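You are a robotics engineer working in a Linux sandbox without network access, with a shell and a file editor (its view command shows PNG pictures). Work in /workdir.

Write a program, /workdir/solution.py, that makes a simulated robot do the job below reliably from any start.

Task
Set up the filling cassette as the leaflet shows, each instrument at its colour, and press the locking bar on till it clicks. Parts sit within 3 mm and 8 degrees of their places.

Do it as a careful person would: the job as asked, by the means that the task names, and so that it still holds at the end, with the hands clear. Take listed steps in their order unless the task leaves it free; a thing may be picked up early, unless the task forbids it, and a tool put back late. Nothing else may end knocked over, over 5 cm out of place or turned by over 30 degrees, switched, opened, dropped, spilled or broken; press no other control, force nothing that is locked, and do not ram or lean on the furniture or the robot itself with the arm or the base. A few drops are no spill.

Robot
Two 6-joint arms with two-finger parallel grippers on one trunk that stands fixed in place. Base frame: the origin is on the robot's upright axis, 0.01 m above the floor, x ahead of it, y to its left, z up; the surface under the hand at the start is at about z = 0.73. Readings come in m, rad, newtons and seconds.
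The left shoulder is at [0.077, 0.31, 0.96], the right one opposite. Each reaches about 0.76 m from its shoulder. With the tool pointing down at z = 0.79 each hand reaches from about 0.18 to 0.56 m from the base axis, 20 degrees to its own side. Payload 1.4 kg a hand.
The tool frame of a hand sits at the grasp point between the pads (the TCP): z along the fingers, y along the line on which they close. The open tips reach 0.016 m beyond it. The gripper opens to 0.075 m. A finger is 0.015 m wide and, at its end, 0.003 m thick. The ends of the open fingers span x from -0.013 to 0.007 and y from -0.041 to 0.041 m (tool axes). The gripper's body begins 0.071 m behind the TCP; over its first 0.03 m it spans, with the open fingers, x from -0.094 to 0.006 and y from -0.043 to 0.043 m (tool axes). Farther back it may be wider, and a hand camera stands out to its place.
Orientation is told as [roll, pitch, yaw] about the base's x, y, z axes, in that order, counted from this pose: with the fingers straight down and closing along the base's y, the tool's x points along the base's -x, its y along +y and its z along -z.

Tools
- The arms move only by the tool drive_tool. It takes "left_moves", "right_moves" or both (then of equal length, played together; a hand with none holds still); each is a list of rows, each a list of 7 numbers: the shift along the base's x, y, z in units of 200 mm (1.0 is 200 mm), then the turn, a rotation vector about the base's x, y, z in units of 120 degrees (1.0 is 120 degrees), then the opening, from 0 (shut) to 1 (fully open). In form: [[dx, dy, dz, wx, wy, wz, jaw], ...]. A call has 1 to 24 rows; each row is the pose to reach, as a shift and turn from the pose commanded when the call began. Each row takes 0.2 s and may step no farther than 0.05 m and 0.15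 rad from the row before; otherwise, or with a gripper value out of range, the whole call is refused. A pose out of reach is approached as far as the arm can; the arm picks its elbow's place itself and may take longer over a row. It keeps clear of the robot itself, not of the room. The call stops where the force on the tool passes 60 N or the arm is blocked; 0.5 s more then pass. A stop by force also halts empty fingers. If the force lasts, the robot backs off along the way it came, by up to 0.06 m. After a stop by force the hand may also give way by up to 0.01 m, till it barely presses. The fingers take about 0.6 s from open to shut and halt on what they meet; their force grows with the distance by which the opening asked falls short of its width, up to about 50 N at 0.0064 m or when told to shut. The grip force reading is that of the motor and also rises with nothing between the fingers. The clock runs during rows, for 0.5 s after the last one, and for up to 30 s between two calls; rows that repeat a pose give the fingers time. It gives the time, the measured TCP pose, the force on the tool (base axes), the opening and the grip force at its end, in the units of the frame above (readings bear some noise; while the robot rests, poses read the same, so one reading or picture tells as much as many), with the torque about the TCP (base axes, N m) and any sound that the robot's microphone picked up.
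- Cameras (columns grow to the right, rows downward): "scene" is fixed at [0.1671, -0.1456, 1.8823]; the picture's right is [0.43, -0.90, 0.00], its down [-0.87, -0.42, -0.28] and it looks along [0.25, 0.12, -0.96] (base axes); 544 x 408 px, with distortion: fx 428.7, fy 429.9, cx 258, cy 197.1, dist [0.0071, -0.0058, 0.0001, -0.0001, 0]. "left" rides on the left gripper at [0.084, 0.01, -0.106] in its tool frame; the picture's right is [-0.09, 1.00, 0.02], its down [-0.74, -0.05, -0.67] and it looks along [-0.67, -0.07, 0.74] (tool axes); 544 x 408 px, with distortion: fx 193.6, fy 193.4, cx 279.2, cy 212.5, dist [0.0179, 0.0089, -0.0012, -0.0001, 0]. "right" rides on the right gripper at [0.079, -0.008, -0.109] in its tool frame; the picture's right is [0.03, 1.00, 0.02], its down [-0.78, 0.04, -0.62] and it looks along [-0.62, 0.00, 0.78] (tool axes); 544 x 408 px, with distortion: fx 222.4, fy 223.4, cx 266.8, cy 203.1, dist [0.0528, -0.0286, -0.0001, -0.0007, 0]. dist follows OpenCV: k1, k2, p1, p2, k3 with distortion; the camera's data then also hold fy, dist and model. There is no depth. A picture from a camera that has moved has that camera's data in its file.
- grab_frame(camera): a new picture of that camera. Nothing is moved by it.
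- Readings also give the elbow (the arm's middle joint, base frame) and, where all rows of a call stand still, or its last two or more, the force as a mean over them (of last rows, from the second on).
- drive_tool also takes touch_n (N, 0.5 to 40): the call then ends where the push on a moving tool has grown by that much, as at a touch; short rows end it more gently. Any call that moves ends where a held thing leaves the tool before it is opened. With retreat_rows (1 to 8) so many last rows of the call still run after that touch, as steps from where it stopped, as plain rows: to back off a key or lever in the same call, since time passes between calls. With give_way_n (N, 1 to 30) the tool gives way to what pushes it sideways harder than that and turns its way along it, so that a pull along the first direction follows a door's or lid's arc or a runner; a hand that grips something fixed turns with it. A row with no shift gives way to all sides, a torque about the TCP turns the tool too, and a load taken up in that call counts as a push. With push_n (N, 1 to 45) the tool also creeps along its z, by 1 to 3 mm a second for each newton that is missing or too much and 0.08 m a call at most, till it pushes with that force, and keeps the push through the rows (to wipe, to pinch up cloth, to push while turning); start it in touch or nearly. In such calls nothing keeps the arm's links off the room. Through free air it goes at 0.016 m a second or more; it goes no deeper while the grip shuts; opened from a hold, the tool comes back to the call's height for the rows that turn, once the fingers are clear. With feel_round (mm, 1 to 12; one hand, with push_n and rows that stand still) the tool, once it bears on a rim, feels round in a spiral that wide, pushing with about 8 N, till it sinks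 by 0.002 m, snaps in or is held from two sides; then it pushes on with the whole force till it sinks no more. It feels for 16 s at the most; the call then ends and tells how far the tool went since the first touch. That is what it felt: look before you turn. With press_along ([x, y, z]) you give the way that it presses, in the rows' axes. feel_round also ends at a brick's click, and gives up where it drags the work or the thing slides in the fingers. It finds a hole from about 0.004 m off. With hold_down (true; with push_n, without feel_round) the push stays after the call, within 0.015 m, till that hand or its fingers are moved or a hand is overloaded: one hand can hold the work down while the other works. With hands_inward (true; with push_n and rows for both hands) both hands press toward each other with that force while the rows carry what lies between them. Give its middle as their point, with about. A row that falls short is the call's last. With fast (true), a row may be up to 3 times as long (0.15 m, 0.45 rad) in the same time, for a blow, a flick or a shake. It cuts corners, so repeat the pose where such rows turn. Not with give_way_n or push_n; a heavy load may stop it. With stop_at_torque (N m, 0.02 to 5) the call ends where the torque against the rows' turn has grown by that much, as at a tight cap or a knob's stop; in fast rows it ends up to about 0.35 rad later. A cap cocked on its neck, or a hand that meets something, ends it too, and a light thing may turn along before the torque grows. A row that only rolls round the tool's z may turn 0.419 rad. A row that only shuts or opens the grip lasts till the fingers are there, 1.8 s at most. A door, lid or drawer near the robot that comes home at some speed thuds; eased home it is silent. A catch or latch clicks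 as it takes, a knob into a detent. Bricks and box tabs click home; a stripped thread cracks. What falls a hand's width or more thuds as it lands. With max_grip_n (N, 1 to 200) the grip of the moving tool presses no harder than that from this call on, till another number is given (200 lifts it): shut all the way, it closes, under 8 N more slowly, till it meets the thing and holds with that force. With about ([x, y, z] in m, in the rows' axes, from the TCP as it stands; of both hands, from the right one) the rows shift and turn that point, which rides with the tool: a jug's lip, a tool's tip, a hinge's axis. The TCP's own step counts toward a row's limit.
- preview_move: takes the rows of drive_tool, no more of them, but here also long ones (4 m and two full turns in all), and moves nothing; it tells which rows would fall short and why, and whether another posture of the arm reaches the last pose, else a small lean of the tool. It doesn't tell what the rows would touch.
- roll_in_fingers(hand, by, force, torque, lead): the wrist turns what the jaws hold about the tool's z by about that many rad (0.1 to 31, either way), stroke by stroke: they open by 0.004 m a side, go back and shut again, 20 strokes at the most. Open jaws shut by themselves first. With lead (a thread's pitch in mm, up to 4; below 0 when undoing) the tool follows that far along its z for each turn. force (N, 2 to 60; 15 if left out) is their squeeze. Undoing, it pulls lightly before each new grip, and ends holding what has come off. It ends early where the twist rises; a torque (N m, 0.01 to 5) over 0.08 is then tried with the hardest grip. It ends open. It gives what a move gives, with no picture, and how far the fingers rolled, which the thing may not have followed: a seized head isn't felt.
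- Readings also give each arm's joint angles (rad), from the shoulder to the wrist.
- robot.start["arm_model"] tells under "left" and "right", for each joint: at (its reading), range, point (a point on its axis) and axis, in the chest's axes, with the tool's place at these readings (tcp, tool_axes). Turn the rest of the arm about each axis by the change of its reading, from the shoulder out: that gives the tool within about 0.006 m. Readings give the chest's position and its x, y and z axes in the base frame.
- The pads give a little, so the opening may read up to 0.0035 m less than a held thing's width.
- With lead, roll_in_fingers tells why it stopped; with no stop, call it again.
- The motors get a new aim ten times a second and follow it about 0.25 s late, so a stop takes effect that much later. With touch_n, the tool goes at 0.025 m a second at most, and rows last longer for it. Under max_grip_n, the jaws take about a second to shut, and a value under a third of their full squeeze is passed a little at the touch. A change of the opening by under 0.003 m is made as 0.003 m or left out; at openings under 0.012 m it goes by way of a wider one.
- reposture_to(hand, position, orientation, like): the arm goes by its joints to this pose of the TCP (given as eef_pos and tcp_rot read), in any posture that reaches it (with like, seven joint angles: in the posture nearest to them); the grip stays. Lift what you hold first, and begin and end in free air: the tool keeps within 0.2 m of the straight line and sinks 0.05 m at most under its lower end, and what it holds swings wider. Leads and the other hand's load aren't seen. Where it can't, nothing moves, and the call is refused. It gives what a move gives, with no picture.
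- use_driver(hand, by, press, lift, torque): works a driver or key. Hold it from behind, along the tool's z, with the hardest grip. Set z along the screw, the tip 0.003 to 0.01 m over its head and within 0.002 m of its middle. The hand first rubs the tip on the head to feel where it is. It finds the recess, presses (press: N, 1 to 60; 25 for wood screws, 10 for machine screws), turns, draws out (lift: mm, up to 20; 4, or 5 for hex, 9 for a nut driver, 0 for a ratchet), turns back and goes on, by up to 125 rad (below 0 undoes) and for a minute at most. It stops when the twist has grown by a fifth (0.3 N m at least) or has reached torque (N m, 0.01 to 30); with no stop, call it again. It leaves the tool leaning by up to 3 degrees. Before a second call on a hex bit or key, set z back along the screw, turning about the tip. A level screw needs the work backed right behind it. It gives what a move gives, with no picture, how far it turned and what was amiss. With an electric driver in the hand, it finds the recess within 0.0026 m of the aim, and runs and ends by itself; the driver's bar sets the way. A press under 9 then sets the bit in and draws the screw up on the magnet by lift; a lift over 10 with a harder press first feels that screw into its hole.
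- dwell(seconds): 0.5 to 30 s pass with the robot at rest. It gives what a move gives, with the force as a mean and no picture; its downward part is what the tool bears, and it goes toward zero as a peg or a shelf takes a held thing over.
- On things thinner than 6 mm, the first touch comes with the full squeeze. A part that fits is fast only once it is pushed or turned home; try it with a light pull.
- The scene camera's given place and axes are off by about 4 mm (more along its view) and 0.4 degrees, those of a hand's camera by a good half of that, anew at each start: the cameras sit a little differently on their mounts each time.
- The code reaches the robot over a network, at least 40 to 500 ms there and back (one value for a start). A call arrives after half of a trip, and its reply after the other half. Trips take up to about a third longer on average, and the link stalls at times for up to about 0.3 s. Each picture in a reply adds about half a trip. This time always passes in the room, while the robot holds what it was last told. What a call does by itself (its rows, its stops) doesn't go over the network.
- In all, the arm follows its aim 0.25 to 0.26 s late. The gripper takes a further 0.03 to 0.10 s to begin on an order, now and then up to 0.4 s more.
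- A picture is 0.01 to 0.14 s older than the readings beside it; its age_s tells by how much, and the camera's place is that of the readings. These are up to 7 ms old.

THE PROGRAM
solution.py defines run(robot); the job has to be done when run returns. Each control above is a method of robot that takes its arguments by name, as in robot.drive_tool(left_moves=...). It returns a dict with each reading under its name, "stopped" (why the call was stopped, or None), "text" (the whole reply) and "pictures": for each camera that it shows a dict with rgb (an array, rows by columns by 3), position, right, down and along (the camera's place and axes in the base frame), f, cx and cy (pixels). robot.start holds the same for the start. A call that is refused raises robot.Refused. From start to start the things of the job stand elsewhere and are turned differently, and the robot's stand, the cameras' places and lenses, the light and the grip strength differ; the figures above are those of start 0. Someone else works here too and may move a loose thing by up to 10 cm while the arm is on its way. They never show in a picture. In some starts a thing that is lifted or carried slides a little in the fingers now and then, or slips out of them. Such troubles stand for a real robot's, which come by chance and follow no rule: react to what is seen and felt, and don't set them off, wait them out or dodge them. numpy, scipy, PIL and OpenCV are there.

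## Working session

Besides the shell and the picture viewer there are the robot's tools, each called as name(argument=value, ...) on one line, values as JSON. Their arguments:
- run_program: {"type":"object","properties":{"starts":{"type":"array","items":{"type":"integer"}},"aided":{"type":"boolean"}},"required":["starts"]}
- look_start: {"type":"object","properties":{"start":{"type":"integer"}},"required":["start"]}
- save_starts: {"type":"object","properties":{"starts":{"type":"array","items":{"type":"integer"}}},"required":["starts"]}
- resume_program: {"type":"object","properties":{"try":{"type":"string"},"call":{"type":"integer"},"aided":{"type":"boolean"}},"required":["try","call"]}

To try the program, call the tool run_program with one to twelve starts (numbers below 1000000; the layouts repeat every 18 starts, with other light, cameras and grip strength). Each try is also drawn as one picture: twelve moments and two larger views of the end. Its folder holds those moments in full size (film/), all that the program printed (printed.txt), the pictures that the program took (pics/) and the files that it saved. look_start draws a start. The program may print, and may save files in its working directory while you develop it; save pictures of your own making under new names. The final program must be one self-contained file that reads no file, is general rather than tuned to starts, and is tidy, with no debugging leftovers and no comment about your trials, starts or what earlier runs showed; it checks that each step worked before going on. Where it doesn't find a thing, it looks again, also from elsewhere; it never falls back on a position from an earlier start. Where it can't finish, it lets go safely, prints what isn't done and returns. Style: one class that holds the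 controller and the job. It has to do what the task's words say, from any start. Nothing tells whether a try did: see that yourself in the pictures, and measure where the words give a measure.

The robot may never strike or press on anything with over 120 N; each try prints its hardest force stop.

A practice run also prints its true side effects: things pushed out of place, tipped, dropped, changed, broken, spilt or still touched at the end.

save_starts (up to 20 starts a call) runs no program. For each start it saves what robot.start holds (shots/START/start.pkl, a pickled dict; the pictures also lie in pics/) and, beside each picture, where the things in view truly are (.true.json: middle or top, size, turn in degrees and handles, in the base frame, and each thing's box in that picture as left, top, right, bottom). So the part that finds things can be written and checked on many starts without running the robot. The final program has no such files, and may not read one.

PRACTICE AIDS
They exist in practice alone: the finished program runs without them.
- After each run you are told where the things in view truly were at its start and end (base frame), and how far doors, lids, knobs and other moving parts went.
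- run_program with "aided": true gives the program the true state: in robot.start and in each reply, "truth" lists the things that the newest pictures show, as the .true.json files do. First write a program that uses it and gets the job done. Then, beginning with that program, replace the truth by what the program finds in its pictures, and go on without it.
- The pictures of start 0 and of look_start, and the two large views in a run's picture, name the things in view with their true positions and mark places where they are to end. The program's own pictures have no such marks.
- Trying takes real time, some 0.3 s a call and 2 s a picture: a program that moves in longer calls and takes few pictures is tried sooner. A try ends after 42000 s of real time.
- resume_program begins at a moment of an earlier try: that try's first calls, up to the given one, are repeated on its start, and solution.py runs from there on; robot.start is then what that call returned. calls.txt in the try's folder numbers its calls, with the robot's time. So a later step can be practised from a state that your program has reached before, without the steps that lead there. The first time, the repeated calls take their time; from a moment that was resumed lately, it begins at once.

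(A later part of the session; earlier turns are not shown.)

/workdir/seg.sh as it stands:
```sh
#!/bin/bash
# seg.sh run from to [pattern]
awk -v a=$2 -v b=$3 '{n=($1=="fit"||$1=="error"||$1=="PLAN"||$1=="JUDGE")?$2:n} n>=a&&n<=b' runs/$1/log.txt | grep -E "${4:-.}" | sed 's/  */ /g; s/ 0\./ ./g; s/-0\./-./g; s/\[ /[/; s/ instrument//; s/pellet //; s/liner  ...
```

```bash
cd /workdir && cat slip.py && grep -n "RACK_RIBS\|RACK_OUTLINE\|^RIB\|^WALL\|vacated" src/*.py && ./seg.sh 028_start41 440 560 | head -120
```

```text
# truth of the held part in the tool frame, per hold (frame offset taken from the cassette)
from rec import *
NAMES=['silicone rail']*2+['red mirror','orange','yellow','green','blue','purple','white','black','pellet','liner cup','red bur','locking']
def true_of(v,i,near):
    L=[t for t in v.truth if t['name'].startswith(NAMES[i])]
    return min(L,key=lambda t:norm(np.array(t['centre'])-near)) if L else None
if __name__=='__main__':
  for d in sorted(glob.glob('runs/'+sys.argv[1]+'*')):
    R=load(d[5:]); print('==',d); ns=sorted(R.shots)
    for m,n in zip(ns,ns[1:]):
        w,v=R.shots[m],R.shots[n]
        if v.held and not w.held:
            i=v.held[0]; a,b=true_of(w,i,w.tool[:3,3]),true_of(v,i,v.tool[:3,3])
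            if a and b:
                h=lambda t:(t['foot_top_z'][1]-t['foot_top_z'][0])*1e3
                dz=((b['centre'][2]-v.tool[2,3])-(a['centre'][2]-w.tool[2,3]))*1e3
                if len(sys.argv)>2 or abs(h(b)-h(a))>3.5 or abs(dz)>3.5: print(m,NAMES[i][:6],v.name[0],angles(w.tool),'pad',apply(inv(v.held[1]),PAD)*1e3,'gap %.1f %.1f'%(w.gap*1e3,v.gap*1e3),'h %.0f>%.0f dz %.1f'%(h(a),h(b),dz))
src/1b_shapes.py:131:WALL = Record(name="cassette", kind=Record(
src/1b_shapes.py:134:RIB = Record(name="drying tray", kind=Record(
src/1b_shapes.py:139:RACK_OUTLINE = np.array([102, 26])
src/1b_shapes.py:140:RACK_RIBS = [box((34 * side, 46 * side), (-45, 45), (0, 5)) for side in (-1, 1)]
src/3a_job.py:15:        self.vacated = []
src/3b_job.py:271:            solids += [apply(self.at_rest(part, T), rib * self.unit) for rib in RACK_RIBS]
src/3b_job.py:300:        spots = [T for kind, T in self.vacated if (kind is HANDLE) == (part.kind is HANDLE)
src/3b_job.py:303:            spots += [T @ pose(ALONG * x) for kind, T in self.vacated if kind is RAIL for x in (-0.06, 0.06)]
src/3c_job.py:37:        empty = [T for kind, T in self.vacated if kind is HANDLE and T[2, 3] > self.table + 0.013]
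src/3c_job.py:40:        options += [(RIB, self.gaps(part, T, RACK_OUTLINE)) for T in empty + [other.pose for other in racked]]
src/3c_job.py:49:        self.vacated = [(kind, change @ T if kind is HANDLE else T) for kind, T in self.vacated]
src/3c_job.py:113:        if not self.over_cassette(part.last) and not any(norm(T - part.last) < 0.02 for _, T in self.vacated):
src/3c_job.py:114:            self.vacated.append((part.kind, self.at_rest(part, part.last) if part.kind is HANDLE
 fit 452 white [8.7 -. -17.7 .1 2.3 27.5] sh 1.00 e .63 t .42 f .70 
 fit 452 white [9.8 -.1 -20. -.6 -11.2 27.5] sh 1.00 e .69 t .43 f .71 
 fit 452 white [58. -.8 -18.2 -.1 1.3 -77.1] sh 1.00 e .64 t .43 f .70 
 fit 452 white [59.6 -.8 -21.3 3.2 -22.2 -77.4] sh 1.00 e .67 t .44 f .71 
 fit 452 white [-1.8 -3.2 -.8 -.4 .4 62. ] sh .79 e .23 t .01 f .64 NO
 fit 452 white [2.9 6.9 -2. -66.1 70.9 45. ] sh .89 e .20 t .02 f .67 NO
 fit 452 white [5.3 5.9 1.4 -.8 .3 36.4] sh .82 e .29 t .06 f .50 NO
 fit 452 white [.2 4.7 3.2 -162.5 52.8 -13.2] sh .79 e .29 t .08 f .45 NO
 fit 452 white [2.2 .3 -5.4 -. -.5 27.5] sh 1.00 e .65 t .43 f .71 
 fit 452 white [3.3 .3 -7.5 -1. -19. 27.3] sh 1.00 e .67 t .44 f .71 
 fit 452 white [-1.1 -3. -.9 -.3 .4 8.9] sh .70 e .24 t .00 f .70 NO
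 fit 452 white [-. -2.8 -.7 -102.4 113.7 -22.1] sh .63 e .24 t .02 f .79 NO
 fit 452 white [56.5 .1 -5.9 .1 -1.5 -77.3] sh 1.00 e .65 t .43 f .71 
 fit 452 white [57.6 .1 -7.8 -.2 -22.6 -77.5] sh 1.00 e .68 t .44 f .71 
 fit 452 white [1.8 1.8 -2. -.2 .5 28.4] sh .71 e .22 t .03 f .49 NO
 fit 452 white [-.8 -2.4 -.8 -46.4 104.2 33.5] sh .66 e .23 t .04 f .49 NO
 fit 452 white [15.5 -.4 -31.8 .3 3.7 27.7] sh 1.00 e .62 t .42 f .70 
 fit 452 white [12.7 -.3 -23.7 4.3 81.4 27.2] sh 1.00 e .38 t .17 f .68 
 fit 452 white [-5. -4.1 1.4 .6 -.5 24.1] sh .86 e .25 t -.01 f .56 NO
 fit 452 white [-3.2 -2.8 -.5 20.3 -18.3 36.6] sh .86 e .26 t -.01 f .56 NO
 fit 452 white [44.7 -.5 -12. -. 1. -21.6] sh 1.00 e .29 t .17 f .57 NO
 fit 452 white [62.1 -.7 -35. 2.4 -15.7 -25.3] sh 1.00 e .67 t .44 f .71 
 fit 452 white [-4.5 -1.1 -1.2 -.8 .8 16.5] sh 1.00 e .21 t -.01 f .35 NO
 fit 452 white [-4.6 .2 -.8 2.5 -2.5 66.6] sh 1.00 e .21 t -.01 f .35 NO
 found 452 white [432.4 159.1 745.7] [0. . 1.]
PLAN 452 white left yaw -1 pitch 20 roll 0 > yaw 4 pitch 20 roll -0 cost 1.6 [0. . 4.5] 
 fit 454 white [. -.7 -1.7 .1 2.7 -1.7] sh 1.00 e .72 t .43 f .81 
 fit 457 white [.4 -.1 -.4 .2 7. 1.3] sh 1.00 e .71 t .34 f .77 
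 at grasp [-.4 -.4 . 1.8 -2.1 -.8]
 gap -1.3 30.1
 fit 462 white [-.4 . -.2 .1 8.4 -1.3] sh .75 e .75 t .32 f .77 
 fit 462 white [-.1 -. .1 -.1 1.8 -.7] sh .75 e .75 t .32 f .77 
 fit 465 white [. .2 .3 1.7 -3.8 -1.4] sh .75 e .66 t .26 f .72 
 fit 465 white [.1 .3 .3 1.1 -6.7 .6] sh .75 e .65 t .26 f .72 
 fit 465 white [.1 .3 .3 1.1 -6.8 .8] sh .75 e .65 t .26 f .72 
 cassette [1.2 6.1 -.6 2.5 .1 30.5]
 error 465 [1.6 7.4 25.7 2.3 -1. -37.5]
 fit 468 white [-. . .4 .6 -3.6 -2.9] sh .75 e .76 t .39 f .77 
 fit 468 white [-.2 . .5 .4 -3.1 -2.7] sh .75 e .76 t .38 f .77 
 fit 468 white [-.2 . .5 .4 -3. -2.7] sh .75 e .76 t .38 f .77 
 cassette [.3 .1 .4 .5 -1.9 1.2]
 error 468 [1.5 .5 11.3 -1. -4.7 -7.1]
 fit 470 white [.2 .1 .2 .7 -3.1 -2.6] sh .75 e .74 t .32 f .74 
 fit 470 white [.2 .1 .2 .6 -4.1 -2.2] sh .75 e .75 t .33 f .74 
 fit 470 white [.2 .1 .2 .6 -4.3 -2.1] sh .75 e .75 t .33 f .74 
 cassette [-.5 .2 -.4 1.3 .1 .2]
 error 470 [.2 .1 .9 4.5 2.2 -2.5]
 down .3 1.0 [0.4, -.9, 2.7]
 clear [-1.1 .6 -3.6 -.9 -1.2 -2.3]
 cassette [-1. -.7 -.7 .2 1.4 -1.3]
 fit 476 white [.5 -.1 -. -. .1 -2.8] sh 1.00 e .77 t .49 f .84 
 fit 476 white [1.4 . -1.9 -1.1 -2.9 -2.4] sh 1.00 e .76 t .48 f .85 
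 JUDGE 476 white True [.5 -.2 -. ] .77
PLAN 476 black left yaw 0 pitch 25 roll 0 > yaw 5 pitch 25 roll -0 cost 1.7 [-20.7 -. 1. ] 
 fit 479 black [.2 .6 .5 -. 3.3 3.4] sh 1.00 e .68 t .36 f .67 
 fit 482 black [1.6 -1.1 -1.6 -. 1.4 -3.1] sh .96 e .66 t .24 f .59 
 at grasp [-.4 .5 .2 -.7 -1. 5.9]
 gap -1.1 27.6
 fit 487 black [-.1 -.1 1.2 . 2.3 1.4] sh .53 e .49 t .11 f .40 
 fit 487 black [-.1 -. -. .1 -1.2 1.9] sh .50 e .54 t .09 f .39 
 STOPPED 489 stopped in row 5 (left hand): the held thing left the tool; the commanded pose is now the measured one
SETBACK 489 stopped in row 5 (left hand): the held thing left the tool; the commanded pose is now the measured one
 search black [446.3 256.4]
 fit 492 black [.1 1. -2. -.1 2.6 -38.8] sh 1.00 e .76 t .44 f .73 
 fit 492 black [-1.1 .6 .2 -1.5 28.2 -35. ] sh 1.00 e .76 t .43 f .73 
 fit 492 black [.7 2.8 -1. -1.9 -.2 -21. ] sh 1.00 e .42 t .13 f .35 
 fit 492 black [4.3 -6.6 -4.9 31.2 3.3 5.3] sh .94 e .40 t .14 f .35 
 fit 492 black [-5.8 .6 -.2 . -. 5.3] sh .95 e .34 t .23 f .46 NO
 fit 492 black [-3.4 -.1 -1.7 -5. 1.3 -1.9] sh .95 e .35 t .22 f .46 NO
 fit 492 black [-4.3 . -.2 .4 -.1 -36.5] sh 1.00 e .31 t .18 f .46 NO
 fit 492 black [-4.3 .5 -.2 14.6 -3.1 -16.7] sh 1.00 e .32 t .18 f .46 NO
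 fit 492 black [-7.3 -.4 10.7 . .1 12.9] sh 1.00 e .76 t .45 f .74 
 fit 492 black [-8.7 -.9 13.4 . 25.8 16.8] sh 1.00 e .77 t .44 f .73 
 fit 492 black [-.2 -1.7 .6 -.4 -. -16.7] sh .55 e .40 t .20 f .37 
 fit 492 black [-.1 .2 .4 3.6 .4 -13.5] sh .54 e .41 t .19 f .37 
 fit 492 black [-4.4 -.8 -.2 -.1 . 5.5] sh .98 e .34 t .23 f .48 NO
 fit 492 black [-3. -1.2 -1.1 -4.6 1.2 -2.3] sh .98 e .35 t .23 f .48 NO
 fit 492 black [-10.4 -47.7 -1.8 -1. .2 -17.3] sh 1.00 e .24 t .04 f .48 NO
 fit 492 black [-11.2 -47.7 -.4 -82. 12.6 -61.2] sh 1.00 e .26 t .05 f .49 NO
 fit 492 black [5. 3.3 -15.8 -. 5.3 13.9] sh 1.00 e .75 t .44 f .73 
 fit 492 black [3.8 2.9 -13.8 . 33. 18.1] sh 1.00 e .76 t .43 f .72 
 fit 492 black [-3.8 -.3 .2 . -. 7.1] sh 1.00 e .31 t .21 f .46 NO
 fit 492 black [-3.5 1.1 .3 3.6 -1. 11.4] sh 1.00 e .32 t .21 f .46 NO
 fit 492 black [.6 2.2 .2 -.4 -. -18.2] sh 1.00 e .44 t .07 f .33 NO
 fit 492 black [2.9 -1.5 -2.7 67.1 7. 28.2] sh 1.00 e .40 t .08 f .33 NO
 fit 492 black [1.1 4.6 .4 -1. -.1 34.4] sh 1.00 e .40 t .07 f .34 NO
 fit 492 black [2. 3. -.6 -38.6 -2. 8. ] sh 1.00 e .40 t .08 f .34 NO
 found 492 black [436. 291.9 759.9] [0. . 1.]
 fit 494 black [-.4 -1.1 -1.8 . 1.8 9.7] sh 1.00 e .82 t .52 f .68 
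 fit 494 black [-.5 -.9 -1.1 . 25.2 2.9] sh 1.00 e .82 t .51 f .68 
 fit 494 black [-2.7 2.7 11.5 -.1 1.2 -42.3] sh 1.00 e .82 t .52 f .68 
 fit 494 black [-2.8 2.9 12.2 -1.2 22.6 -48.8] sh 1.00 e .82 t .51 f .68 
 fit 494 black [1.6 -5.1 -16.1 . 2.5 9.6] sh 1.00 e .81 t .52 f .69 
 fit 494 black [1.5 -4.9 -15.5 . 26.8 2.4] sh 1.00 e .82 t .51 f .69 
 fit 494 black [-.9 -7.2 -.8 .1 -.1 1. ] sh 1.00 e .16 t .01 f .25 NO
 fit 494 black [.7 -6.3 -9.3 -60.2 54.2 -16.1] sh 1.00 e .17 t .01 f .25 NO
 fit 492 black [-.3 -.1 .6 -. 2.2 .4] sh 1.00 e .76 t .45 f .73 
 fit 494 black [-.1 -2. .4 -. 1.8 -3.5] sh 1.00 e .82 t .52 f .68 
 fit 492 black [-1.5 -.5 2.8 -.3 27. 4.2] sh 1.00 e .76 t .44 f .73 
 fit 494 black [1. -1.4 -1.2 -.4 24.1 -13.9] sh 1.00 e .82 t .51 f .68 
 fit 492 black [.1 2. -.4 -. 2.3 3.6] sh 1.00 e .76 t .45 f .73 
 fit 494 black [-.1 -2. .3 -. 1.8 -3.5] sh 1.00 e .82 t .52 f .68 
 fit 492 black [-1.1 1.6 1.9 -.3 27.6 7.4] sh 1.00 e .76 t .44 f .73 
 fit 494 black [1. -1.4 -1.2 -.4 24.7 -14. ] sh 1.00 e .82 t .51 f .68 
 confirm 494 [1.22, 1.22, 1.22, 1.22]
 found 494 black [435.5 289.8 760.9] [0. . 1.]
PLAN 494 black left yaw 1 pitch 25 roll 0 > yaw 5 pitch 25 roll -0 cost 2.2 [-20.7 . 1. ] 
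 fit 496 black [-.4 1.5 -.7 -. 4.4 7.1] sh 1.00 e .70 t .35 f .65 
 fit 499 black [.4 -.1 -.2 -. 2.5 -.6] sh .91 e .65 t .22 f .53 
 STOPPED 503 stopped in row 1 (left hand): the force on the tool passed its limit at 63 N (the readings are from after the stop); 
SETBACK 503 stopped in row 1 (left hand): the force on the tool passed its limit at 63 N (the readings are from after the stop); t
 clear [. . . -. . .]
 search black [435.6 291.3]
 fit 507 black [.8 -.3 -2.6 -. 1.6 12.9] sh 1.00 e .84 t .52 f .72 
 fit 507 black [.3 -.3 -1.4 . 19.5 12.7] sh 1.00 e .84 t .52 f .72 
 fit 507 black [2.6 -.6 -.6 -.4 -. 34.1] sh .98 e .50 t .02 f .29 NO
 fit 507 black [4.1 -1. -3.4 -36.7 -1.9 15.9] sh .88 e .48 t .05 f .29 NO
 fit 507 black [-.6 -.8 1.3 .5 -. 10.4] sh .88 e .47 t .18 f .61 
 fit 507 black [.3 -.8 -.2 39.7 -. 33.6] sh .88 e .48 t .18 f .61 
 fit 507 black [.3 1.8 .5 -.4 -. 4.4] sh .92 e .37 t .17 f .61 
```

```bash
cd /workdir && cat src/1b_shapes.py src/2c_plan.py && cat dev/drop.py dev/full.py
```

```text
# ---------------------------------------------------------------- shapes

def box(xs, ys, zs):
    return np.array([(x, y, z) for x in xs for y in ys for z in zs], float)


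def circle(radius, z, x=0.0, y=0.0, count=32):
    a = np.arange(count) * 2 * np.pi / count
    return np.c_[x + radius * np.cos(a), y + radius * np.sin(a), np.full(count, float(z))]


def lathed(*profile):
    return np.vstack([circle(radius, z) for radius, z in profile])


def loop(points):
    """Edges of a figure on a level face; the body's colour lies to their left."""
    return [(a, b, UP, UP) for a, b in zip(points, np.roll(points, -1, 0))]


def hoop(points):
    """Edges of a line round a cylinder's wall."""
    pairs = [(a, b, a + b - 2 * points.mean(0)) for a, b in zip(points, np.roll(points, -1, 0))]
    return [(a, b, out / norm(out), out / norm(out)) for a, b, out in pairs]


def rim(radius, z, side, x=0.0):
    return loop(circle(radius, z, x, count=int(2.5 * radius) + 8)[::side])


def rounded(x, y, z, length, width, radius):
    """The outline of a level rectangle with round corners, from its middle and its half sides."""
    count = int(radius / 2) + 2
    arc = np.c_[np.cos(np.linspace(0, np.pi / 2, count)), np.sin(np.linspace(0, np.pi / 2, count))]
    arc = (arc - 1) * (radius - 0.01) + [length, width]
    points = np.vstack([arc, arc[::-1] * [-1, 1], -arc, arc[::-1] * [1, -1]]) + [x, y]
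    return np.c_[points, np.full(len(points), z)][norm(points - np.roll(points, 1, 0), axis=1) > 0.1]


def make_shape(pieces, marks=()):
    """A body of convex pieces: their planes, and points along its edges with the two faces' normals."""
    planes, samples = [], []
    edges = [(*mark, -1) for mark in marks]
    for index, piece in enumerate(pieces):
        hull = ConvexHull(piece)
        planes.append(np.unique(hull.equations.round(5), axis=0))
        for face, normal in enumerate(hull.equations[:, :3]):
            for corner, other in enumerate(hull.neighbors[face]):
                a, b = piece[np.delete(hull.simplices[face], corner)]
                if np.cross(b - a, normal) @ hull.equations[other, :3] < 0:
                    a, b = b, a
                if other > face and normal @ hull.equations[other, :3] < 0.9999:
                    edges.append((a, b, normal, hull.equations[other, :3], index))
    for a, b, left, right, index in edges:
        count = int(norm(b - a) / 3) + 1
        for t in (np.arange(count) + 0.5) / count:
            point = a + t * (b - a)
            if index < 0 or all((p @ np.r_[point, 1]).max() > 0.01 for i, p in enumerate(planes) if i != index):
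                samples.append((point, (b - a) / count, left, right))
    points, steps, left, right = np.moveaxis(samples, 1, 0)
    corners = np.vstack(pieces or [points])
    return Record(pieces=pieces, planes=planes, points=points, steps=steps, left=left, right=right,
                  corners=corners[ConvexHull(corners).vertices])


def rail_shape():
    teeth = []
    for x in range(-104, 105, 26):
        ends = np.clip([x - 7.4, x + 7.4], -104, 104)
        teeth.append(np.vstack([box(ends, (-6, 6), (8.9, 15.8)), box(ends + [1.7, -1.7], (-6, 6), (19.4,))]))
    return make_shape([box((-104, 104), (-6, 6), (0, 8.9))] + teeth)


def handle_shape():
    """An instrument's handle along x, with its eight grey rings."""
    marks = [edge for x in (-32, -28, -24, -20, 20, 24, 28, 32) for side in (-1, 1)
             for edge in hoop(circle(5.1, x + 0.6 * side, count=12)[::side, [2, 0, 1]])]
    return make_shape([lathed((2.9, -54), (5.03, -48.7), (5.03, 48.7), (2.9, 54))[:, [2, 0, 1]]], marks)


def make_kind(shape, grips, ends, entry, aim, leeway=2.5, looms=0.0, turns=(0, 180), faces=(), extra=()):
    """What parts of one form have in common.

    grips: middle, direction of the jaws, width, how far the tips reach below the middle, and cost.
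    ends: the points that have to meet the seat. entry: the height at which they meet its guides.
    aim: how closely they are steered there. leeway: how far off its place the seated part may be.
    looms: how much nearer than it is the held part looks, since its outline blurs outward.
    turns: the angles about z that leave the part as it is. faces: the other ways in which it may lie.
    """
    return Record(shape=shape, grips=grips, ends=np.array(ends), entry=entry, aim=aim, leeway=leeway, looms=looms,
                  turns=[turn("z", angle) for angle in turns], rests=[np.eye(4)] + [turn(*face) for face in faces],
                  solids=shape.pieces + list(extra), long=shape.corners.max() > 50)


def round_kind(shape, height, width):
    grips = [((0, 0, height), (np.cos(a), np.sin(a), 0), width, reach, cost)
             for a in np.radians(np.arange(0, 180, 15)) for reach, cost in ((8, 0), (3, 0.6))]
    grips.append(((0, 0, shape.corners.max() / 2), UP, shape.corners.max(), 4, 1))
    return make_kind(shape, grips, ends=[(0, 0, 0), (0, 0, 10)], entry=7, aim=1.0, looms=2.0,
                     turns=range(0, 360, 15), faces=[("x", 90), ("x", 180)])


ALONG, ACROSS = np.eye(3)[:2]
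RAIL = make_kind(
    rail_shape(), ends=[(-80, 0, 0), (80, 0, 0)], entry=7, aim=1.2, faces=[("x", 90), ("x", 180)],
    grips=[((0, 0, 14), ALONG, 15, 4.5, 0), ((0, 0, 19), ALONG, 15, 4.5, 2)]
    + [((x, 0, 11), ACROSS, 12, 7, 0.3 + abs(x) / 20) for x in (-26, 0, 26)]
    + [((x, 0, 9.7), UP, 19.4, 3, 0.5 + abs(x) / 20) for x in (-26, 0, 26)])
BAR = make_kind(
    make_shape([box((-117, 117), (-8, 8), (0, 8.7)), box((-19.6, 19.6), (-5.8, 5.8), (9.8, 19))],
               rim(4, 8.7, -1, -109) + rim(4, 8.7, -1, 109)),
    ends=[(-109, 0, 0), (109, 0, 0)], entry=9.5, aim=0.9, faces=[("x", 90)],
    grips=[((0, 0, 14), ALONG, 40, 4.5, 0), ((0, 0, 19), ALONG, 40, 6, 2), ((0, 0, 14), ACROSS, 12, 4.5, 0.6)])
HANDLE = make_kind(
    handle_shape(), ends=[(-40, 0, 0), (40, 0, 0)], entry=8, aim=1.5, leeway=1.5, looms=1.0,
    extra=[box((-84, 84), (-6, 6), (-1, 1))],
    grips=[((x, 0, 0), (0, np.cos(a), np.sin(a)), 10, reach,
            abs(x) / 20 + 4 * abs(a) + (8 - reach) * (10 + abs(x)) / 40)
           for x in (-20, -13, 0, 13, 20) for a in np.arange(-2, 3) * np.pi / 16 for reach in (8, 4.3)])
CUP = round_kind(make_shape([lathed((13.2, 0), (14.3, 2), (14.9, 27.6))], rim(12, 27.6, -1)), 18, 30)
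HOLDER = round_kind(make_shape([lathed((10.5, 0), (12, 2), (12, 33.9))], rim(6.9, 34.4, -1) + rim(8.95, 34, 1)), 21, 24)
PLAIN_WALL = make_shape([], [edge for z in range(9, 29, 3) for edge in hoop(circle(12, z, count=24))])
STAND = make_kind(
    make_shape([np.vstack([box((-11.4, 11.4), (-21.2, 21.2), (0.4,)), box((-11.7, 11.7), (-21.5, 21.5), (24.5,))])]),
    ends=[(0, -22, 0), (0, 22, 0)], entry=7, aim=1.0, looms=0.7, faces=[("y", 90), ("x", 90)],
    extra=[box((-8, 8), (-16, 16), (24, 38))],
    grips=[((0, 0, 17), axis, width, reach, cost + (8 - reach) / 8)
           for axis, width, cost in ((ALONG, 24, 0.2), (ACROSS, 44, 0)) for reach in (8, 3)])
WALL = Record(name="cassette", kind=Record(
    shape=make_shape([box((-60, 60), (-1, 1), (0, 17))]),
    grips=[((x, 0, 14), ACROSS, 5, 3, abs(x) / 50) for x in range(-50, 55, 26)]))
RIB = Record(name="drying tray", kind=Record(
    shape=make_shape([box((-46, 46), (-5, 5), (-16, 5))]),
    grips=[((x, y, -1), (np.cos(a), 0, np.sin(a)), 20, 5, abs(a) + abs(y) / 20)
           for x in (-40, 40) for y in (-6, 0, 6) for a in (-0.3, -0.15, 0, 0.15, 0.3)]))

RACK_OUTLINE = np.array([102, 26])
RACK_RIBS = [box((34 * side, 46 * side), (-45, 45), (0, 5)) for side in (-1, 1)]
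COLOURS = ("red", "orange", "yellow", "green", "blue", "purple", "white", "black")
HUES = {"red": (1, 12, 0.45), "orange": (26, 11, 0.45), "yellow": (51, 11, 0.45), "green": (131, 20, 0.36),
        "blue": (216, 16, 0.48), "purple": (267, 18, 0.35), "teal": (174, 18, 0.45), "pink": (335, 16, 0.27),
        "copper": (7, 12, 0.55), "navy": (218, 18, 0.33)}
LANES = -115.0 + 26 * np.arange(8)
PATCHES = np.array([[(x, y, 0) for y in (-79, 79)] for x in LANES[:6]])
SLOTS = np.array([(x + 0.25, y - 0.25, 0) for x in range(-135, 136, 10) for y in range(-60, 61, 20)])
RIMS = [(0, 0, 17.4, 144, 94, 7), (117, -60, 6.3, 14.3, 14.3, 14.3), (117, -3, 6.3, 17.3, 17.3, 17.3),
        (117, 55, 6.6, 14.6, 24.5, 1)]
FLOOR_HEIGHT = 6.0
OUTLINE = np.array([145, 95])
CASSETTE = ([box((-145, 145), (-95, 95), (-FLOOR_HEIGHT, 0)), box((100, 135), (-75, 81), (0, 7))]
            + [box((140 * side, 145 * side), (-95, 95), (0, 18)) for side in (-1, 1)]
            + [box((-145, 145), (90 * side, 95 * side), (0, 18)) for side in (-1, 1)]
            + [box((x - 8, x + 8), (y - 9, y + 9), (0, 7)) for x in (-102, 54) for y in (-40, 40)]
            + [circle(radius, top, x) for x in (-133, 85) for radius, top in ((5.5, 20.5), (3.3, 30))])


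def cassette_pattern():
    """What shows of the cassette: the floor's slots and patches, and the rims of the wall and the sockets."""
    figures = [rounded(x, y, 0, 2.05, 7.1, 2.05) for x, y, _ in SLOTS]
    figures += [rounded(x + 0.25, y - 0.25, 0, 9.7, 9, 2) for x in LANES for y in (-80.8, 80.8)]
    figures += [rounded(*place[:3], *np.subtract(place[3:], 0.9 * side))[::side] for place in RIMS for side in (1, -1)]
    shape = make_shape([], [edge for figure in figures for edge in loop(figure)])
    walls = [np.vstack([rounded(x, y, z, *size) for z in (0, 6.3)]) for x, y, _, *size in RIMS[1:]]
    for side in (-1, 1):
        walls += [box((143 * side, 145 * side), (-95, 95), (0, 17)), box((-145, 145), (93 * side, 95 * side), (0, 17))]
    shape.planes = make_shape(walls).planes
    return Record(name="cassette", kind=Record(shape=shape), colour="black")


PATTERN = cassette_pattern()


def make_parts():
    """The parts in the leaflet's order, each with its seat in the cassette."""
    rows = [("rail", RAIL, "teal", (-24, y, 0), 0) for y in (40, -40)]
    rows += [(colour + " instrument", HANDLE, colour, (x, 0, 14.7), 90) for colour, x in zip(COLOURS, LANES)]
    rows += [("pellet holder", HOLDER, "line", (117, -60, 0), 0), ("liner cup", CUP, "navy", (117, -3, 0), 0),
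             ("bur stand", STAND, "copper", (117, 55, 0), 0), ("locking bar", BAR, "pink", (-24, 0, 20.5), 0)]
    return [Record(name=name, kind=kind, colour=colour, place=np.array(place), yaw=yaw, pose=None, last=None,
                   turns=kind.turns[:1] if colour == "red" else kind.turns, seated=False, mirages=[])
            for name, kind, colour, place, yaw in rows]


# ---------------------------------------------------------------- grips and clearance

PLAY = 3.2 * MM
GRIP_FORCE = 25
CELL, CELLS = 0.0005, 400


def grips(kind, lying, unit):
    """All ways to take a part from above as it lies: tool poses in its frame, with widths and costs."""
    tools, widths, costs = [], [], []
    for middle, axis, width, reach, cost in kind.grips:
        for side in (1, -1):
            x, y, z = side * lying[:3, :3] @ axis
            level = pose(R=rot(UP * np.arctan2(-x, y)) @ rot(ALONG * np.arcsin(np.clip(z, -1, 1))))
            for pitch in range(-30, 46, 5) if abs(z) < 0.42 else ():
                T = level @ turn("y", -pitch) @ DOWN
                lowest = 7 * MM * (abs(T[2, 0]) + abs(T[2, 2]))
                shift = level[:3, 2] * (lowest - reach * unit)
                tools.append(inv(lying) @ pose(apply(lying, np.array(middle) * unit) + shift) @ T @ pose(-PAD))
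                widths.append(width * unit)
                costs.append(cost)
    tools, widths, costs = np.reshape(tools, (-1, 4, 4)), np.array(widths), np.array(costs, float)
    for width in set(widths) if len(kind.shape.planes) > 1 else ():
        fingers = gripper_points(width + 2 * PLAY)
        points = placed(tools[widths == width], fingers[fingers[:, 2] > -0.015]) / unit
        depth = -(points @ kind.shape.planes[0][:, :3].T + kind.shape.planes[0][:, 3]).max(-1).min(-1)
        costs[widths == width] += np.where(depth > -0.3, np.inf, 0)
    return tools, widths, costs


def placed(tools, points):
    return points @ tools[:, :3, :3].transpose(0, 2, 1) + tools[:, None, :3, 3]


def lean_cost(tools):
    """Least for a tool that points about down, where its camera sees best."""
    pitch = np.degrees(np.arctan2(-tools[..., 2, 0], -tools[..., 2, 2]))
    allowed = (pitch > -36) & (pitch < 48) & (tools[..., 2, 2] < -0.6)
    return np.where(allowed, ((pitch - 5) / 35) ** 2 + np.maximum(pitch - 30, 0) / 8, np.inf)


def reach_cost(hand, tools):
    """Zero where the arm takes a tool pose, and one well above it, with ease; infinite where it can't."""
    q, margin = joints(hand, tools)
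    margin = np.minimum(margin, joints(hand, raised(tools, 0.06))[1])
    return np.where(margin > 0.06, 20 * np.maximum(0.4 - margin, 0) ** 2 + 0.1 * abs(q[..., 5]), np.inf)


def relief(middle, solids, margin):
    """Map of the heights of bodies around a place, each grown sideways by the margin."""
    heights = np.zeros((2 * CELLS,) * 2, np.float32)
    for solid in sorted(solids, key=lambda s: s[:, 2].max()):
        corners = cv2.convexHull(np.round((solid[:, :2] - middle[:2]) / CELL + CELLS).astype(np.int32))
        cv2.fillConvexPoly(heights, corners, float(solid[:, 2].max()))
        cv2.polylines(heights, [corners], True, float(solid[:, 2].max()), round(2 * margin / CELL))
    return heights


def intrusion(heights, middle, points):
    """How deep points (..., n, 3) reach into the bodies of a relief."""
    cells = np.clip((points[..., :2] - middle[:2]) / CELL + CELLS + 0.5, 0, 2 * CELLS - 1).astype(int)
    return (heights[cells[..., 1], cells[..., 0]] - points[..., 2]).max(-1)


def crowding(room, tools, openings):
    """Zero where the open gripper has ample room; infinite where it would run into something."""
    costs = np.zeros(len(tools))
    for opening in set(openings):
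        local, chosen = gripper_points(opening), openings == opening
        points = placed(tools[chosen], local)
        points[..., 2] -= np.clip(-0.1 * local[:, 2], 0, 0.008)
        tight, wide = (intrusion(heights, room.middle, points) for heights in room.reliefs)
        costs[chosen] = np.where(tight > 0.3 * MM, np.inf, np.clip(wide / (3 * MM), 0, 1.5))
    return costs
# development only: lets each part fall once during its first carry, and goes on after a failure
_carry, _install = CassetteJob.carry, CassetteJob.install
def carry(self, hand, goal, height):
    arm = self.arms[hand]; part = arm.held; i = next(i for i, p in enumerate(self.parts) if p is part)
    rng = np.random.default_rng(int(self.unit * 1e9) + i + SEED)
    if getattr(part, 'dropped', 0) or rng.random() - ALWAYS > (0.3 if part.kind is HANDLE and i < 8 else 0.6 if i < 10 else 1): part.dropped = 1; return _carry(self, hand, goal, height)
    part.dropped = 1; drive = self.drive
    def cut(hand, poses, **o):
        if len(poses) < 8: return drive(hand, poses, **o)
        k = rng.integers(2, len(poses) - 1); drive(hand, poses[:k]); arm.jaw = (self.gap(hand) + .004) / JAW; drive(hand, poses[k:k + 2]); log('DROP', self.robot.n, part.name)
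        arm.held = None; raise RuntimeError('dropped for a test')
    self.drive = cut
    try: _carry(self, hand, goal, height)
    finally: del self.drive
def install(self, part):
    if getattr(part, 'given_up', 0): return
    try: _install(self, part)
    except RuntimeError as e: part.given_up = 1; log('GIVEUP', self.robot.n, part.name, e); self.look('scene'); raise
CassetteJob.carry, CassetteJob.install = carry, install
SEED = 400; ALWAYS = False
import traceback
def run(robot):
    tap = Tap(robot); j = CassetteJob(tap); t = time.time(); shots = {}
    look = j.look
    def spy(camera):
        v = look(camera); w = copy.copy(v); w.maps = {}; w.rgb = tap.rec[-1][2]['pictures'][camera]['rgb']; w.free = np.packbits(v.free > .5)
        w.balance = j.balance.get(camera); w.truth = tap.truth; w.cassette = j.cassette; w.parts = [(p.pose, p.seated) for p in j.parts]
        a = j.arms.get(camera); w.held = None if not a or not a.held else (next(i for i, p in enumerate(j.parts) if p is a.held), a.hold); w.gap = a and j.gap(camera); w.command = a and a.command
        shots[v.n] = w; return v
    j.look = spy
    try: j.run()
    except Exception: log(traceback.format_exc()); print(traceback.format_exc()[-600:] if 'Enough' not in traceback.format_exc() else '')
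    j.look('scene')
    print('real %.0f s, %d calls, %d pictures, not seated:' % (time.time() - t, tap.n, len(shots)), [p.name for p in j.parts if not p.seated])
    calls = [(n, k, {a: b for a, b in r.items() if a not in ('pictures', 'truth')}) for n, k, r in tap.rec]
    pickle.dump(dict(shots=shots, calls=calls, unit=j.unit, table=j.table, vacated=[T for _, T in j.vacated], arms={h: Record(**{**vars(a), 'held': None}) for h, a in j.arms.items()}), open('rec.pkl', 'wb'))
```

```bash
cd /workdir && cat src/3a_job.py && python3 rec.py 028_start41 500 501 502 503 2>&1 | cut -c1-420 | head -40
```

```text
# ---------------------------------------------------------------- the job

class CassetteJob:
    """The controller of both arms, and the job. A RuntimeError stands for a step that has to be tried anew."""

    def __init__(self, robot):
        self.robot = robot
        self.reply = robot.start
        self.unit = MM
        self.cassette = pose([0.45, -0.05, 0.745]) @ turn("z", -90)
        self.table = 0.74
        self.parts = make_parts()
        self.vacated = []
        self.astray = False
        self.dragged = []
        self.clicked = False
        self.chance = np.random.default_rng(0)
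        self.balance = {}
        self.arms = {}
        for hand in HANDS:
            told = self.read(hand)
            mount = inv(told) @ self.camera_pose(robot.start["pictures"][hand])
            self.arms[hand] = Record(command=told, doubt=0.0, jaw=1.0, told_mount=mount, mount=mount,
                                     offsets=np.zeros(6), sag=np.zeros(6),
                                     held=None, hold=None, anchor=None, bias=None, lifted=False)

    # ------------------------------------------------------------ moving

    def read(self, hand):
        R = Rotation.from_euler("xyz", self.reply[hand + "_tcp_rot"]).as_matrix()
        return pose(self.reply[hand + "_eef_pos"], R) @ DOWN

    def gap(self, hand):
        return self.reply[hand + "_finger_gap"]

    def modelled(self, hand, told):
        """The true pose of the tool for a pose as the motors tell it."""
        arm, q = self.arms[hand], joints(hand, told)[0]
        bent = chain(hand, q + arm.offsets + arm.sag * gravity_torque(hand, q))[0]
        return nudged(told, difference(bent, chain(hand, q)[0]))

    def as_told(self, hand, true):
        told = true
        for _ in range(3):
            told = nudged(told, difference(true, self.modelled(hand, told)))
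        return told

    def tool(self, hand):
        return self.modelled(hand, self.read(hand))

    def drive(self, hand, poses, **options):
        """Plays commanded poses. A stop on the way is an error; the command is then about where the tool is."""
        arm = self.arms[hand]
        for first in range(0, len(poses), 24):
            batch = poses[first:first + 24]
            steps = [difference(T, arm.command) / ([0.2] * 3 + [np.radians(120)] * 3) for T in batch]
            rows = [[*map(float, step), float(arm.jaw)] for step in steps]
            self.reply = self.robot.drive_tool(**{hand + "_moves": rows}, **options)
            short = "out of reach" in self.reply["text"] and distance(self.read(hand), batch[-1], 0.15) > 0.012
            trouble = "a pose is out of reach" if short else self.reply["stopped"]
            arm.command, arm.doubt = (self.read(hand), 1.0) if trouble else (batch[-1], arm.doubt)
            self.clicked |= any(word in str(self.reply.get("heard")) for word in ("snap", "click"))
            if arm.held:
                arm.held.pose = self.tool(hand) @ arm.hold
            if trouble:
                raise RuntimeError(trouble)

    def move(self, hand, *targets, step=0.035):
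        """Takes the tool through true poses. A command in doubt is averaged from where such moves end."""
        arm = self.arms[hand]
        poses = [arm.command]
        for target in targets:
            poses += path(hand, poses[-1], self.as_told(hand, target), step)
        self.drive(hand, poses[1:] + poses[-1:] * 2)
        lag = difference(self.read(hand), arm.command)
        arm.doubt = 1.0 if distance(self.read(hand), arm.command, 0.15) > 0.009 else arm.doubt
        arm.command, arm.doubt = nudged(arm.command, arm.doubt * lag), arm.doubt / (1 + arm.doubt)

    def shift(self, hand, change, **options):
        """A short, slow move by a shift and turn from the commanded pose."""
        start, count = self.arms[hand].command, int(norm(change * [1, 1, 1, 0.1, 0.1, 0.1]) / 0.004) + 1
        self.drive(hand, [nudged(start, change * (k + 1) / count) for k in range(count)], **options)

    def steer(self, hand, target, share):
        """A short move to a true pose. The command leads by this share of what friction now holds the arm back."""
        command, limit = self.arms[hand].command, np.array([0.005] * 3 + [0.03] * 3)
        lead = np.clip(share * difference(command, self.read(hand)), -limit, limit)
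        self.shift(hand, difference(nudged(self.as_told(hand, target), lead), command))

    def settle(self, hand, target, tolerance):
        """Steers till the tool is within about the tolerance of a true pose."""
        for count in range(5):
            error = norm(difference(target, self.tool(hand)) * [1, 1, 0.5, 0.04, 0.04, 0.08])
            if error < tolerance * (1 + 0.2 * count):
                return
            self.steer(hand, target, 0.55 if error > 0.004 else 0.75)

    def sink(self, hand, target):
        self.steer(hand, raised(target, -MM), 0.45)

    def set_jaw(self, hand, gap, **options):
        arm = self.arms[hand]
        arm.jaw = np.clip(gap / JAW, 0, 1)
        self.drive(hand, [arm.command] * 2, **options)

    def travel(self, hand, target, height):
        """Up to the height at least, across, and down to the target."""
        self.move(hand, *[raised(T, max(height - T[2, 3], 0)) for T in (self.tool(hand), target)], target)

    def park(self, hand):
        target = pose([0.24, 0.48 * SIDE[hand], 0.96]) @ DOWN
        if norm(difference(target, self.tool(hand))[:3]) > 0.05:
            self.travel(hand, target, self.cassette[2, 3] + 0.1)

    def bring_in(self, hand, target):
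        """Takes an empty hand to a pose, with the other hand out of its way."""
        self.park(HANDS[hand == HANDS[0]])
        self.arms[hand].jaw = 1.0
        self.travel(hand, target, self.cassette[2, 3] + 0.09)

    # ------------------------------------------------------------ looking

    @staticmethod
    def camera_pose(picture):
        u, _, v = np.linalg.svd(np.array([picture["right"], picture["down"], picture["along"]], float).T)
        return pose(picture["position"], u @ v)

    def look(self, camera):
        picture = self.robot.grab_frame(camera=camera)["pictures"][camera]
        K = np.array([[picture["f"], 0, picture["cx"]], [0, picture.get("fy", picture["f"]), picture["cy"]], [0, 0, 1]])
        rgb = picture["rgb"].astype(np.float32) * self.balance.get(camera, np.float32(1))
        view = Record(name=camera, rgb=rgb, K=K, dist=np.array(picture.get("dist", np.zeros(5)), float),
                      camera=self.camera_pose(picture), free=np.ones(rgb.shape[:2], np.float32), maps={})
        view.n = self.robot.n  #dev
        if camera in HANDS:
            arm = self.arms[camera]
            view.told = view.camera @ inv(arm.told_mount)
            view.tool = self.modelled(camera, view.told)
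            view.camera = view.tool @ arm.mount
            view.free -= cover(view, [apply(view.tool, h) for h in gripper_hulls(self.gap(camera))], 2)
        return view

    def balance_colours(self, view, cassette):
        """Takes the cassette's steel floor for grey."""
        pixels = project(view, apply(cassette, (SLOTS + [5, 0, 0]) * self.unit))
        colours = sample(view.rgb, pixels)[sample(view.free, pixels) > 0.99]
        colours = colours[colours.max(1) < 235]
        if len(colours) > 20 and view.name not in self.balance:
            self.balance[view.name] = np.median(colours.mean(1, keepdims=True) / (colours + 1), axis=0)

    # ------------------------------------------------------------ calibrating

    def find_cassette(self, hand):
        """Looks over the table from several places till the cassette is seen."""
        for y, z, yaw in ((0.1, 0.92, 0), (-0.03, 0.95, -20), (0.2, 0.9, -35), (0.3, 1.0, 0)):
            target = pose([0.4, y * SIDE[hand], z]) @ turn("z", yaw * SIDE[hand]) @ turn("y", -20) @ DOWN
            self.travel(hand, target, 0.88)
            view = self.look(hand)
            found = search_cassette(view, self.cassette, self.unit, view.free)
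            if found is not None:
                self.balance_colours(view, found)
                return view, found
        raise RuntimeError("the cassette was not found")

    def survey_poses(self, hand, centre, count):
        """Reachable poses, as different as can be, from which the camera sees the cassette."""
        poses = []
        for yaw in range(-90, 91, 15):
            for pitch in (-30, -15, 0, 10):
                for roll in (-20, 0, 20):
                    for away in (0.2, 0.26, 0.32):
                        T = turn("z", yaw) @ turn("y", pitch) @ turn("x", roll) @ DOWN
                        poses.append(pose(centre) @ T @ pose(np.array([0.3, 0, -0.95]) * away - [0.08, 0, -0.11]))
        poses = np.array(poses)
        q, margin = joints(hand, poses)
        good = (margin > 0.25) & (poses[:, 2, 3] > centre[2] + 0.09) & (poses[:, 0, 3] < centre[0] + 0.04)
        poses, q = poses[good], q[good] * [2, 1, 1, 1, 1.5, 0.6]
        chosen = [int(norm(q - q.mean(0), axis=1).argmax())]
        while len(chosen) < count:
            chosen.append(int(norm(q[:, None] - q[chosen], axis=2).min(1).argmax()))
        return poses[sorted(chosen, key=lambda i: q[i, 5])]

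    def calibrate(self):
        """Finds the joints' offsets and sag, the cameras' mounts, and the cassette's pose and size."""
        sights, tips = {}, {}
        for hand, other in (HANDS[::-1], HANDS):
            self.park(other)
            sights[hand] = [self.find_cassette(hand)]
            self.cassette = self.levelled(sights[hand][0][1], self.cassette[2, 3])
            for target in self.survey_poses(hand, self.cassette[:3, 3], 7):
                self.move(hand, target)
                view = self.look(hand)
                found = search_cassette(view, sights[hand][-1][1], self.unit, view.free)
                if found is not None:
                    sights[hand].append((view, found))
            if len(sights[hand]) < 4:
                raise RuntimeError("the cassette could not be seen well enough to calibrate the arms")
            tips[hand] = finger_tips([view for view, _ in sights[hand]])
        self.solve_calibration(sights, tips)

    @staticmethod
    def levelled(T, height):
        return pose([T[0, 3], T[1, 3], height], rot(UP * np.arctan2(T[1, 0], T[0, 0])))

    def solve_calibration(self, sights, tips):
        usual_sag = np.array([0, 0.5, 3, 7, 8, 0]) / 1000
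        arm_spread = np.r_[[0.04] * 6, np.array([0.01, 1, 3, 3, 5, 0.01]) / 1000, [0.0025] * 3, [0.004] * 3]
        spread = np.r_[arm_spread, arm_spread, [0.05] * 3, 0.001, 0.001, 0.2, 0.05]
        data = {}
        for hand in HANDS:
            angles = [joints(hand, view.told)[0] for view, _ in sights[hand]]
            data[hand] = [(q, gravity_torque(hand, q), inv(found) @ view.camera)
                          for q, (view, found) in zip(angles, sights[hand])]

        def errors(x):
            v, out = x * spread, []
            for hand, own in zip(HANDS, v[:36].reshape(2, 18)):
                told_mount = self.arms[hand].told_mount
                mount = told_mount @ twist(own[12:])
                for q, torque, camera in data[hand]:
                    seen = self.cassette @ twist(v[36:42]) @ pose(camera[:3, 3] * (1 + v[42]), camera[:3, :3])
                    model = chain(hand, q + own[:6] + (usual_sag + own[6:12]) * torque)[0]
                    error = difference(model, seen @ inv(mount)) / ([0.0006] * 3 + [0.002] * 3)
                    out.append(error / (1 + error @ error / 20) ** 0.25)
                if tips[hand] is not None:
                    out.append((apply(mount @ inv(told_mount), tips[hand]) - FINGER_TIP * [1, 0, 1])
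                               / [0.0004, 0.00015, 0.0005])
            return np.concatenate(out + [x])

        v = least_squares(errors, np.zeros(len(spread)), max_nfev=30).x * spread
        for hand, own in zip(HANDS, v[:36].reshape(2, 18)):
            arm = self.arms[hand]
            arm.offsets, arm.sag, arm.mount = own[:6], usual_sag + own[6:12], arm.told_mount @ twist(own[12:])
        found = self.cassette @ twist(v[36:42])
        self.cassette = self.levelled(found, found[2, 3])
        self.unit *= 1 + v[42]
        self.table = self.cassette[2, 3] - FLOOR_HEIGHT * self.unit
```

```bash
cd /workdir && cat rec.py blocked.py ends.py && cat dev/base.py && ls runs | tail -12
```

```text
import os,sys; os.environ['OFFLINE']='1'
from job import *
import pickle,glob,time
from tomo import stack
np.set_printoptions(precision=1,suppress=True,linewidth=200)
def load(run):
    d=sorted(glob.glob(f'runs/{run}*'))[0]; R=Record(**pickle.load(open(d+'/rec.pkl','rb'))); R.dir=d; return R
def view(R,n):
    v=copy.copy(R.shots[n]); v.rgb=v.rgb.astype(np.float32)*(1 if v.balance is None else v.balance); v.free=np.unpackbits(v.free).reshape(408,544).astype(np.float32); v.maps={}; return v
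def state(R,n):
    v=view(R,n); j=CassetteJob.__new__(CassetteJob); j.unit=R.unit; j.table=R.table; j.vacated=[]; j.cassette=v.cassette; j.parts=make_parts(); j.arms=copy.deepcopy(R.arms); j.robot=Record(n=n); j.chance=np.random.default_rng(0)
    for p,(T,s) in zip(j.parts,v.parts): p.pose,p.seated=T,s
    if v.held: a=j.arms[v.name]; a.held=j.parts[v.held[0]]; a.hold=v.held[1]
    return j,v
def thing(v,name):
    L=[t for t in v.truth if t['name'].startswith(name)]; return L[0] if L else None
def pic(v,marks=(),k=1.5,crop=(0,0,544,240)):
    x0,y0,x1,y1=crop; im=cv2.resize(np.clip(v.rgb[y0:y1,x0:x1,::-1],0,255).astype(np.uint8),None,fx=k,fy=k,interpolation=cv2.INTER_CUBIC)
    for px,c in marks:
        for p in px: cv2.circle(im,tuple(np.round(((p-[x0,y0]+.5)*k-.5)*8).astype(int).tolist()),5,c,-1,cv2.LINE_AA,3)
    im=np.ascontiguousarray(im[::-1,::-1]); cv2.putText(im,str(v.n),(4,18),0,.6,(0,255,255),2); return im
def sheet(ims,cols=2,name='a'): cv2.imwrite(f'v/{name}.png',stack([ims[i:i+cols] for i in range(0,len(ims),cols)]))
if __name__=='__main__':
    R=load(sys.argv[1]); ns=[min(R.shots,key=lambda m:abs(m-int(n))) for n in sys.argv[2:]]; big=len(ns)<=6
    sheet([pic(view(R,n),k=1.5 if big else 1) for n in ns],2 if big else 3)
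from slip import *
import re
for d in sorted(sum([glob.glob('runs/%s*'%r) for r in sys.argv[1:]],[])):
    L=open(d+'/log.txt').read().splitlines()
    if not any('met something' in l for l in L): continue
    R=load(d[5:]); P=make_parts(); name=None
    for l in L:
        if l.startswith('PLAN'): name=l
        if 'at grasp' in l: g=l
        if 'met something' in l and l.startswith('SETBACK'):
            n=int(l.split()[1]); i=[k for k,p in enumerate(P) if p.name in name][0]; m=max(k for k in R.shots if k<n); v=R.shots[m]; t=true_of(v,i,v.tool[:3,3])
            tr=[thing(R.shots[k],'grey' if 2<=i<10 else 'cream') for k in sorted(R.shots) if k<=m]; tr=[x for x in tr if x][-1]; c=thing(v,'filling')
            if not t: print(d[5:],n,'?'); continue
            e=apply(inv(pose(tr['centre'])@turn('z',tr['yaw'])),t['centre']); ec=apply(inv(pose(c['centre'])@turn('z',c['yaw'])),t['centre']) if c else np.zeros(3)
            print(d[5:],n,P[i].name[:6],'outside tray',(abs(e)-np.array(tr['size'])/2)[:2]*1e3,'cassette',(abs(ec)-np.array(c['size'])/2)[:2]*1e3 if c else '','z %.0f'%((t['centre'][2]-tr['foot_top_z'][0])*1e3),'yaw',(t['yaw']-tr['yaw'])%180,g.split('[')[1].split()[2])
# offsets of the true end positions from the seats; rows: cassette, 2 rails, red..black, stand, cup, holder, bar (x y z yaw)
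import sys, numpy as np
from scipy.optimize import least_squares
N=['rail','rail','red','or','ye','gr','bl','pu','wh','bk','stand','cup','hold','bar']
S=np.array([(-24,40),(-24,-40)]+[(-115+26*k,0) for k in range(8)]+[(117,55),(117,-3),(117,-60),(-24,0)],float)
for line in open(sys.argv[1]):
    name,rest=line.split(':'); A=np.array([[float(x) for x in r.split()] for r in rest.split(';')]); c=A[0]; P=A[1:]
    def local(v):
        a=np.radians(c[3]+v[0]); R=np.array([[np.cos(a),np.sin(a)],[-np.sin(a),np.cos(a)]])
        L=(P[:,:2]-c[:2])@R.T; s=S.copy(); s[:2,1]=40*np.sign(L[:2,1]); return L-s*v[1]
    def f(v):
        E=local(v); E[2:10,1]=0; return E.ravel()
    v=least_squares(f,[0,1],bounds=([-.5,.8],[.5,1.2])).x; E=local(v); d=np.linalg.norm(E,axis=1)
    yaw=(P[:,3]-c[3]+90)%180-90; yaw[2]=(P[2,3]-c[3]+180)%360-180; yaw[11:13]=0
    print(name,'scale %.3f worst %.1f (%s) yaw %.0f'%(v[1],d.max(),N[d.argmax()],abs(yaw).max()),'dz',(P[:,2]-c[2]).astype(int),'along',E[2:10,1].round(1))


# ======== development only
import pickle, time, os, copy
np.set_printoptions(precision=1, suppress=True, linewidth=200)
LOG = open('log.txt', 'a', buffering=1) if not os.environ.get('OFFLINE') else None if os.environ.get('V') else open(os.devnull, 'w')
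def log(*a): print(*a, file=LOG)
class Tap:
    def __init__(s, robot): s.r = robot; s.start = robot.start; s.Refused = robot.Refused; s.n = 0; s.rec = []; s.truth = []
    def __getattr__(s, name):
        def f(**k):
            r = getattr(s.r, name)(**k); s.n += 1; s.rec.append((name, k, r))
            if name == 'grab_frame': s.truth = r.get('truth') or []
            if r.get('stopped'): log('  STOPPED', s.n, r['stopped'])
            for key in r:
                if 'sound' in key or 'hear' in key: log('  SOUND', s.n, key, r[key])
            return r
        return f
def log_fit(view, part, guess, fit):
    if fit is None: log('    fit', getattr(view, 'n', ''), part.name, None)
    else: log('    fit', getattr(view, 'n', ''), part.name, difference(fit.pose, guess) * 1e3, 'sh %.2f e %.2f t %.2f f %.2f' % (fit.share, fit.edge, fit.tint, fit.fill), '' if convincing(part, fit) else 'NO')
def angles(T):
    y = T[:3, 1]; yaw = np.arctan2(-y[0], y[1]); roll = np.arcsin(y[2]); L = (rot(UP * yaw) @ rot(ALONG * roll)).T @ T[:3, 2]
    return 'yaw %.0f pitch %.0f roll %.0f' % tuple(np.degrees([yaw, np.arctan2(L[0], -L[2]), roll]))
026_start29
026_start34
027_start25
027_start34
028_start36
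028_start37
028_start39
028_start40
028_start41
028_start43
028_start46
028_start47
```

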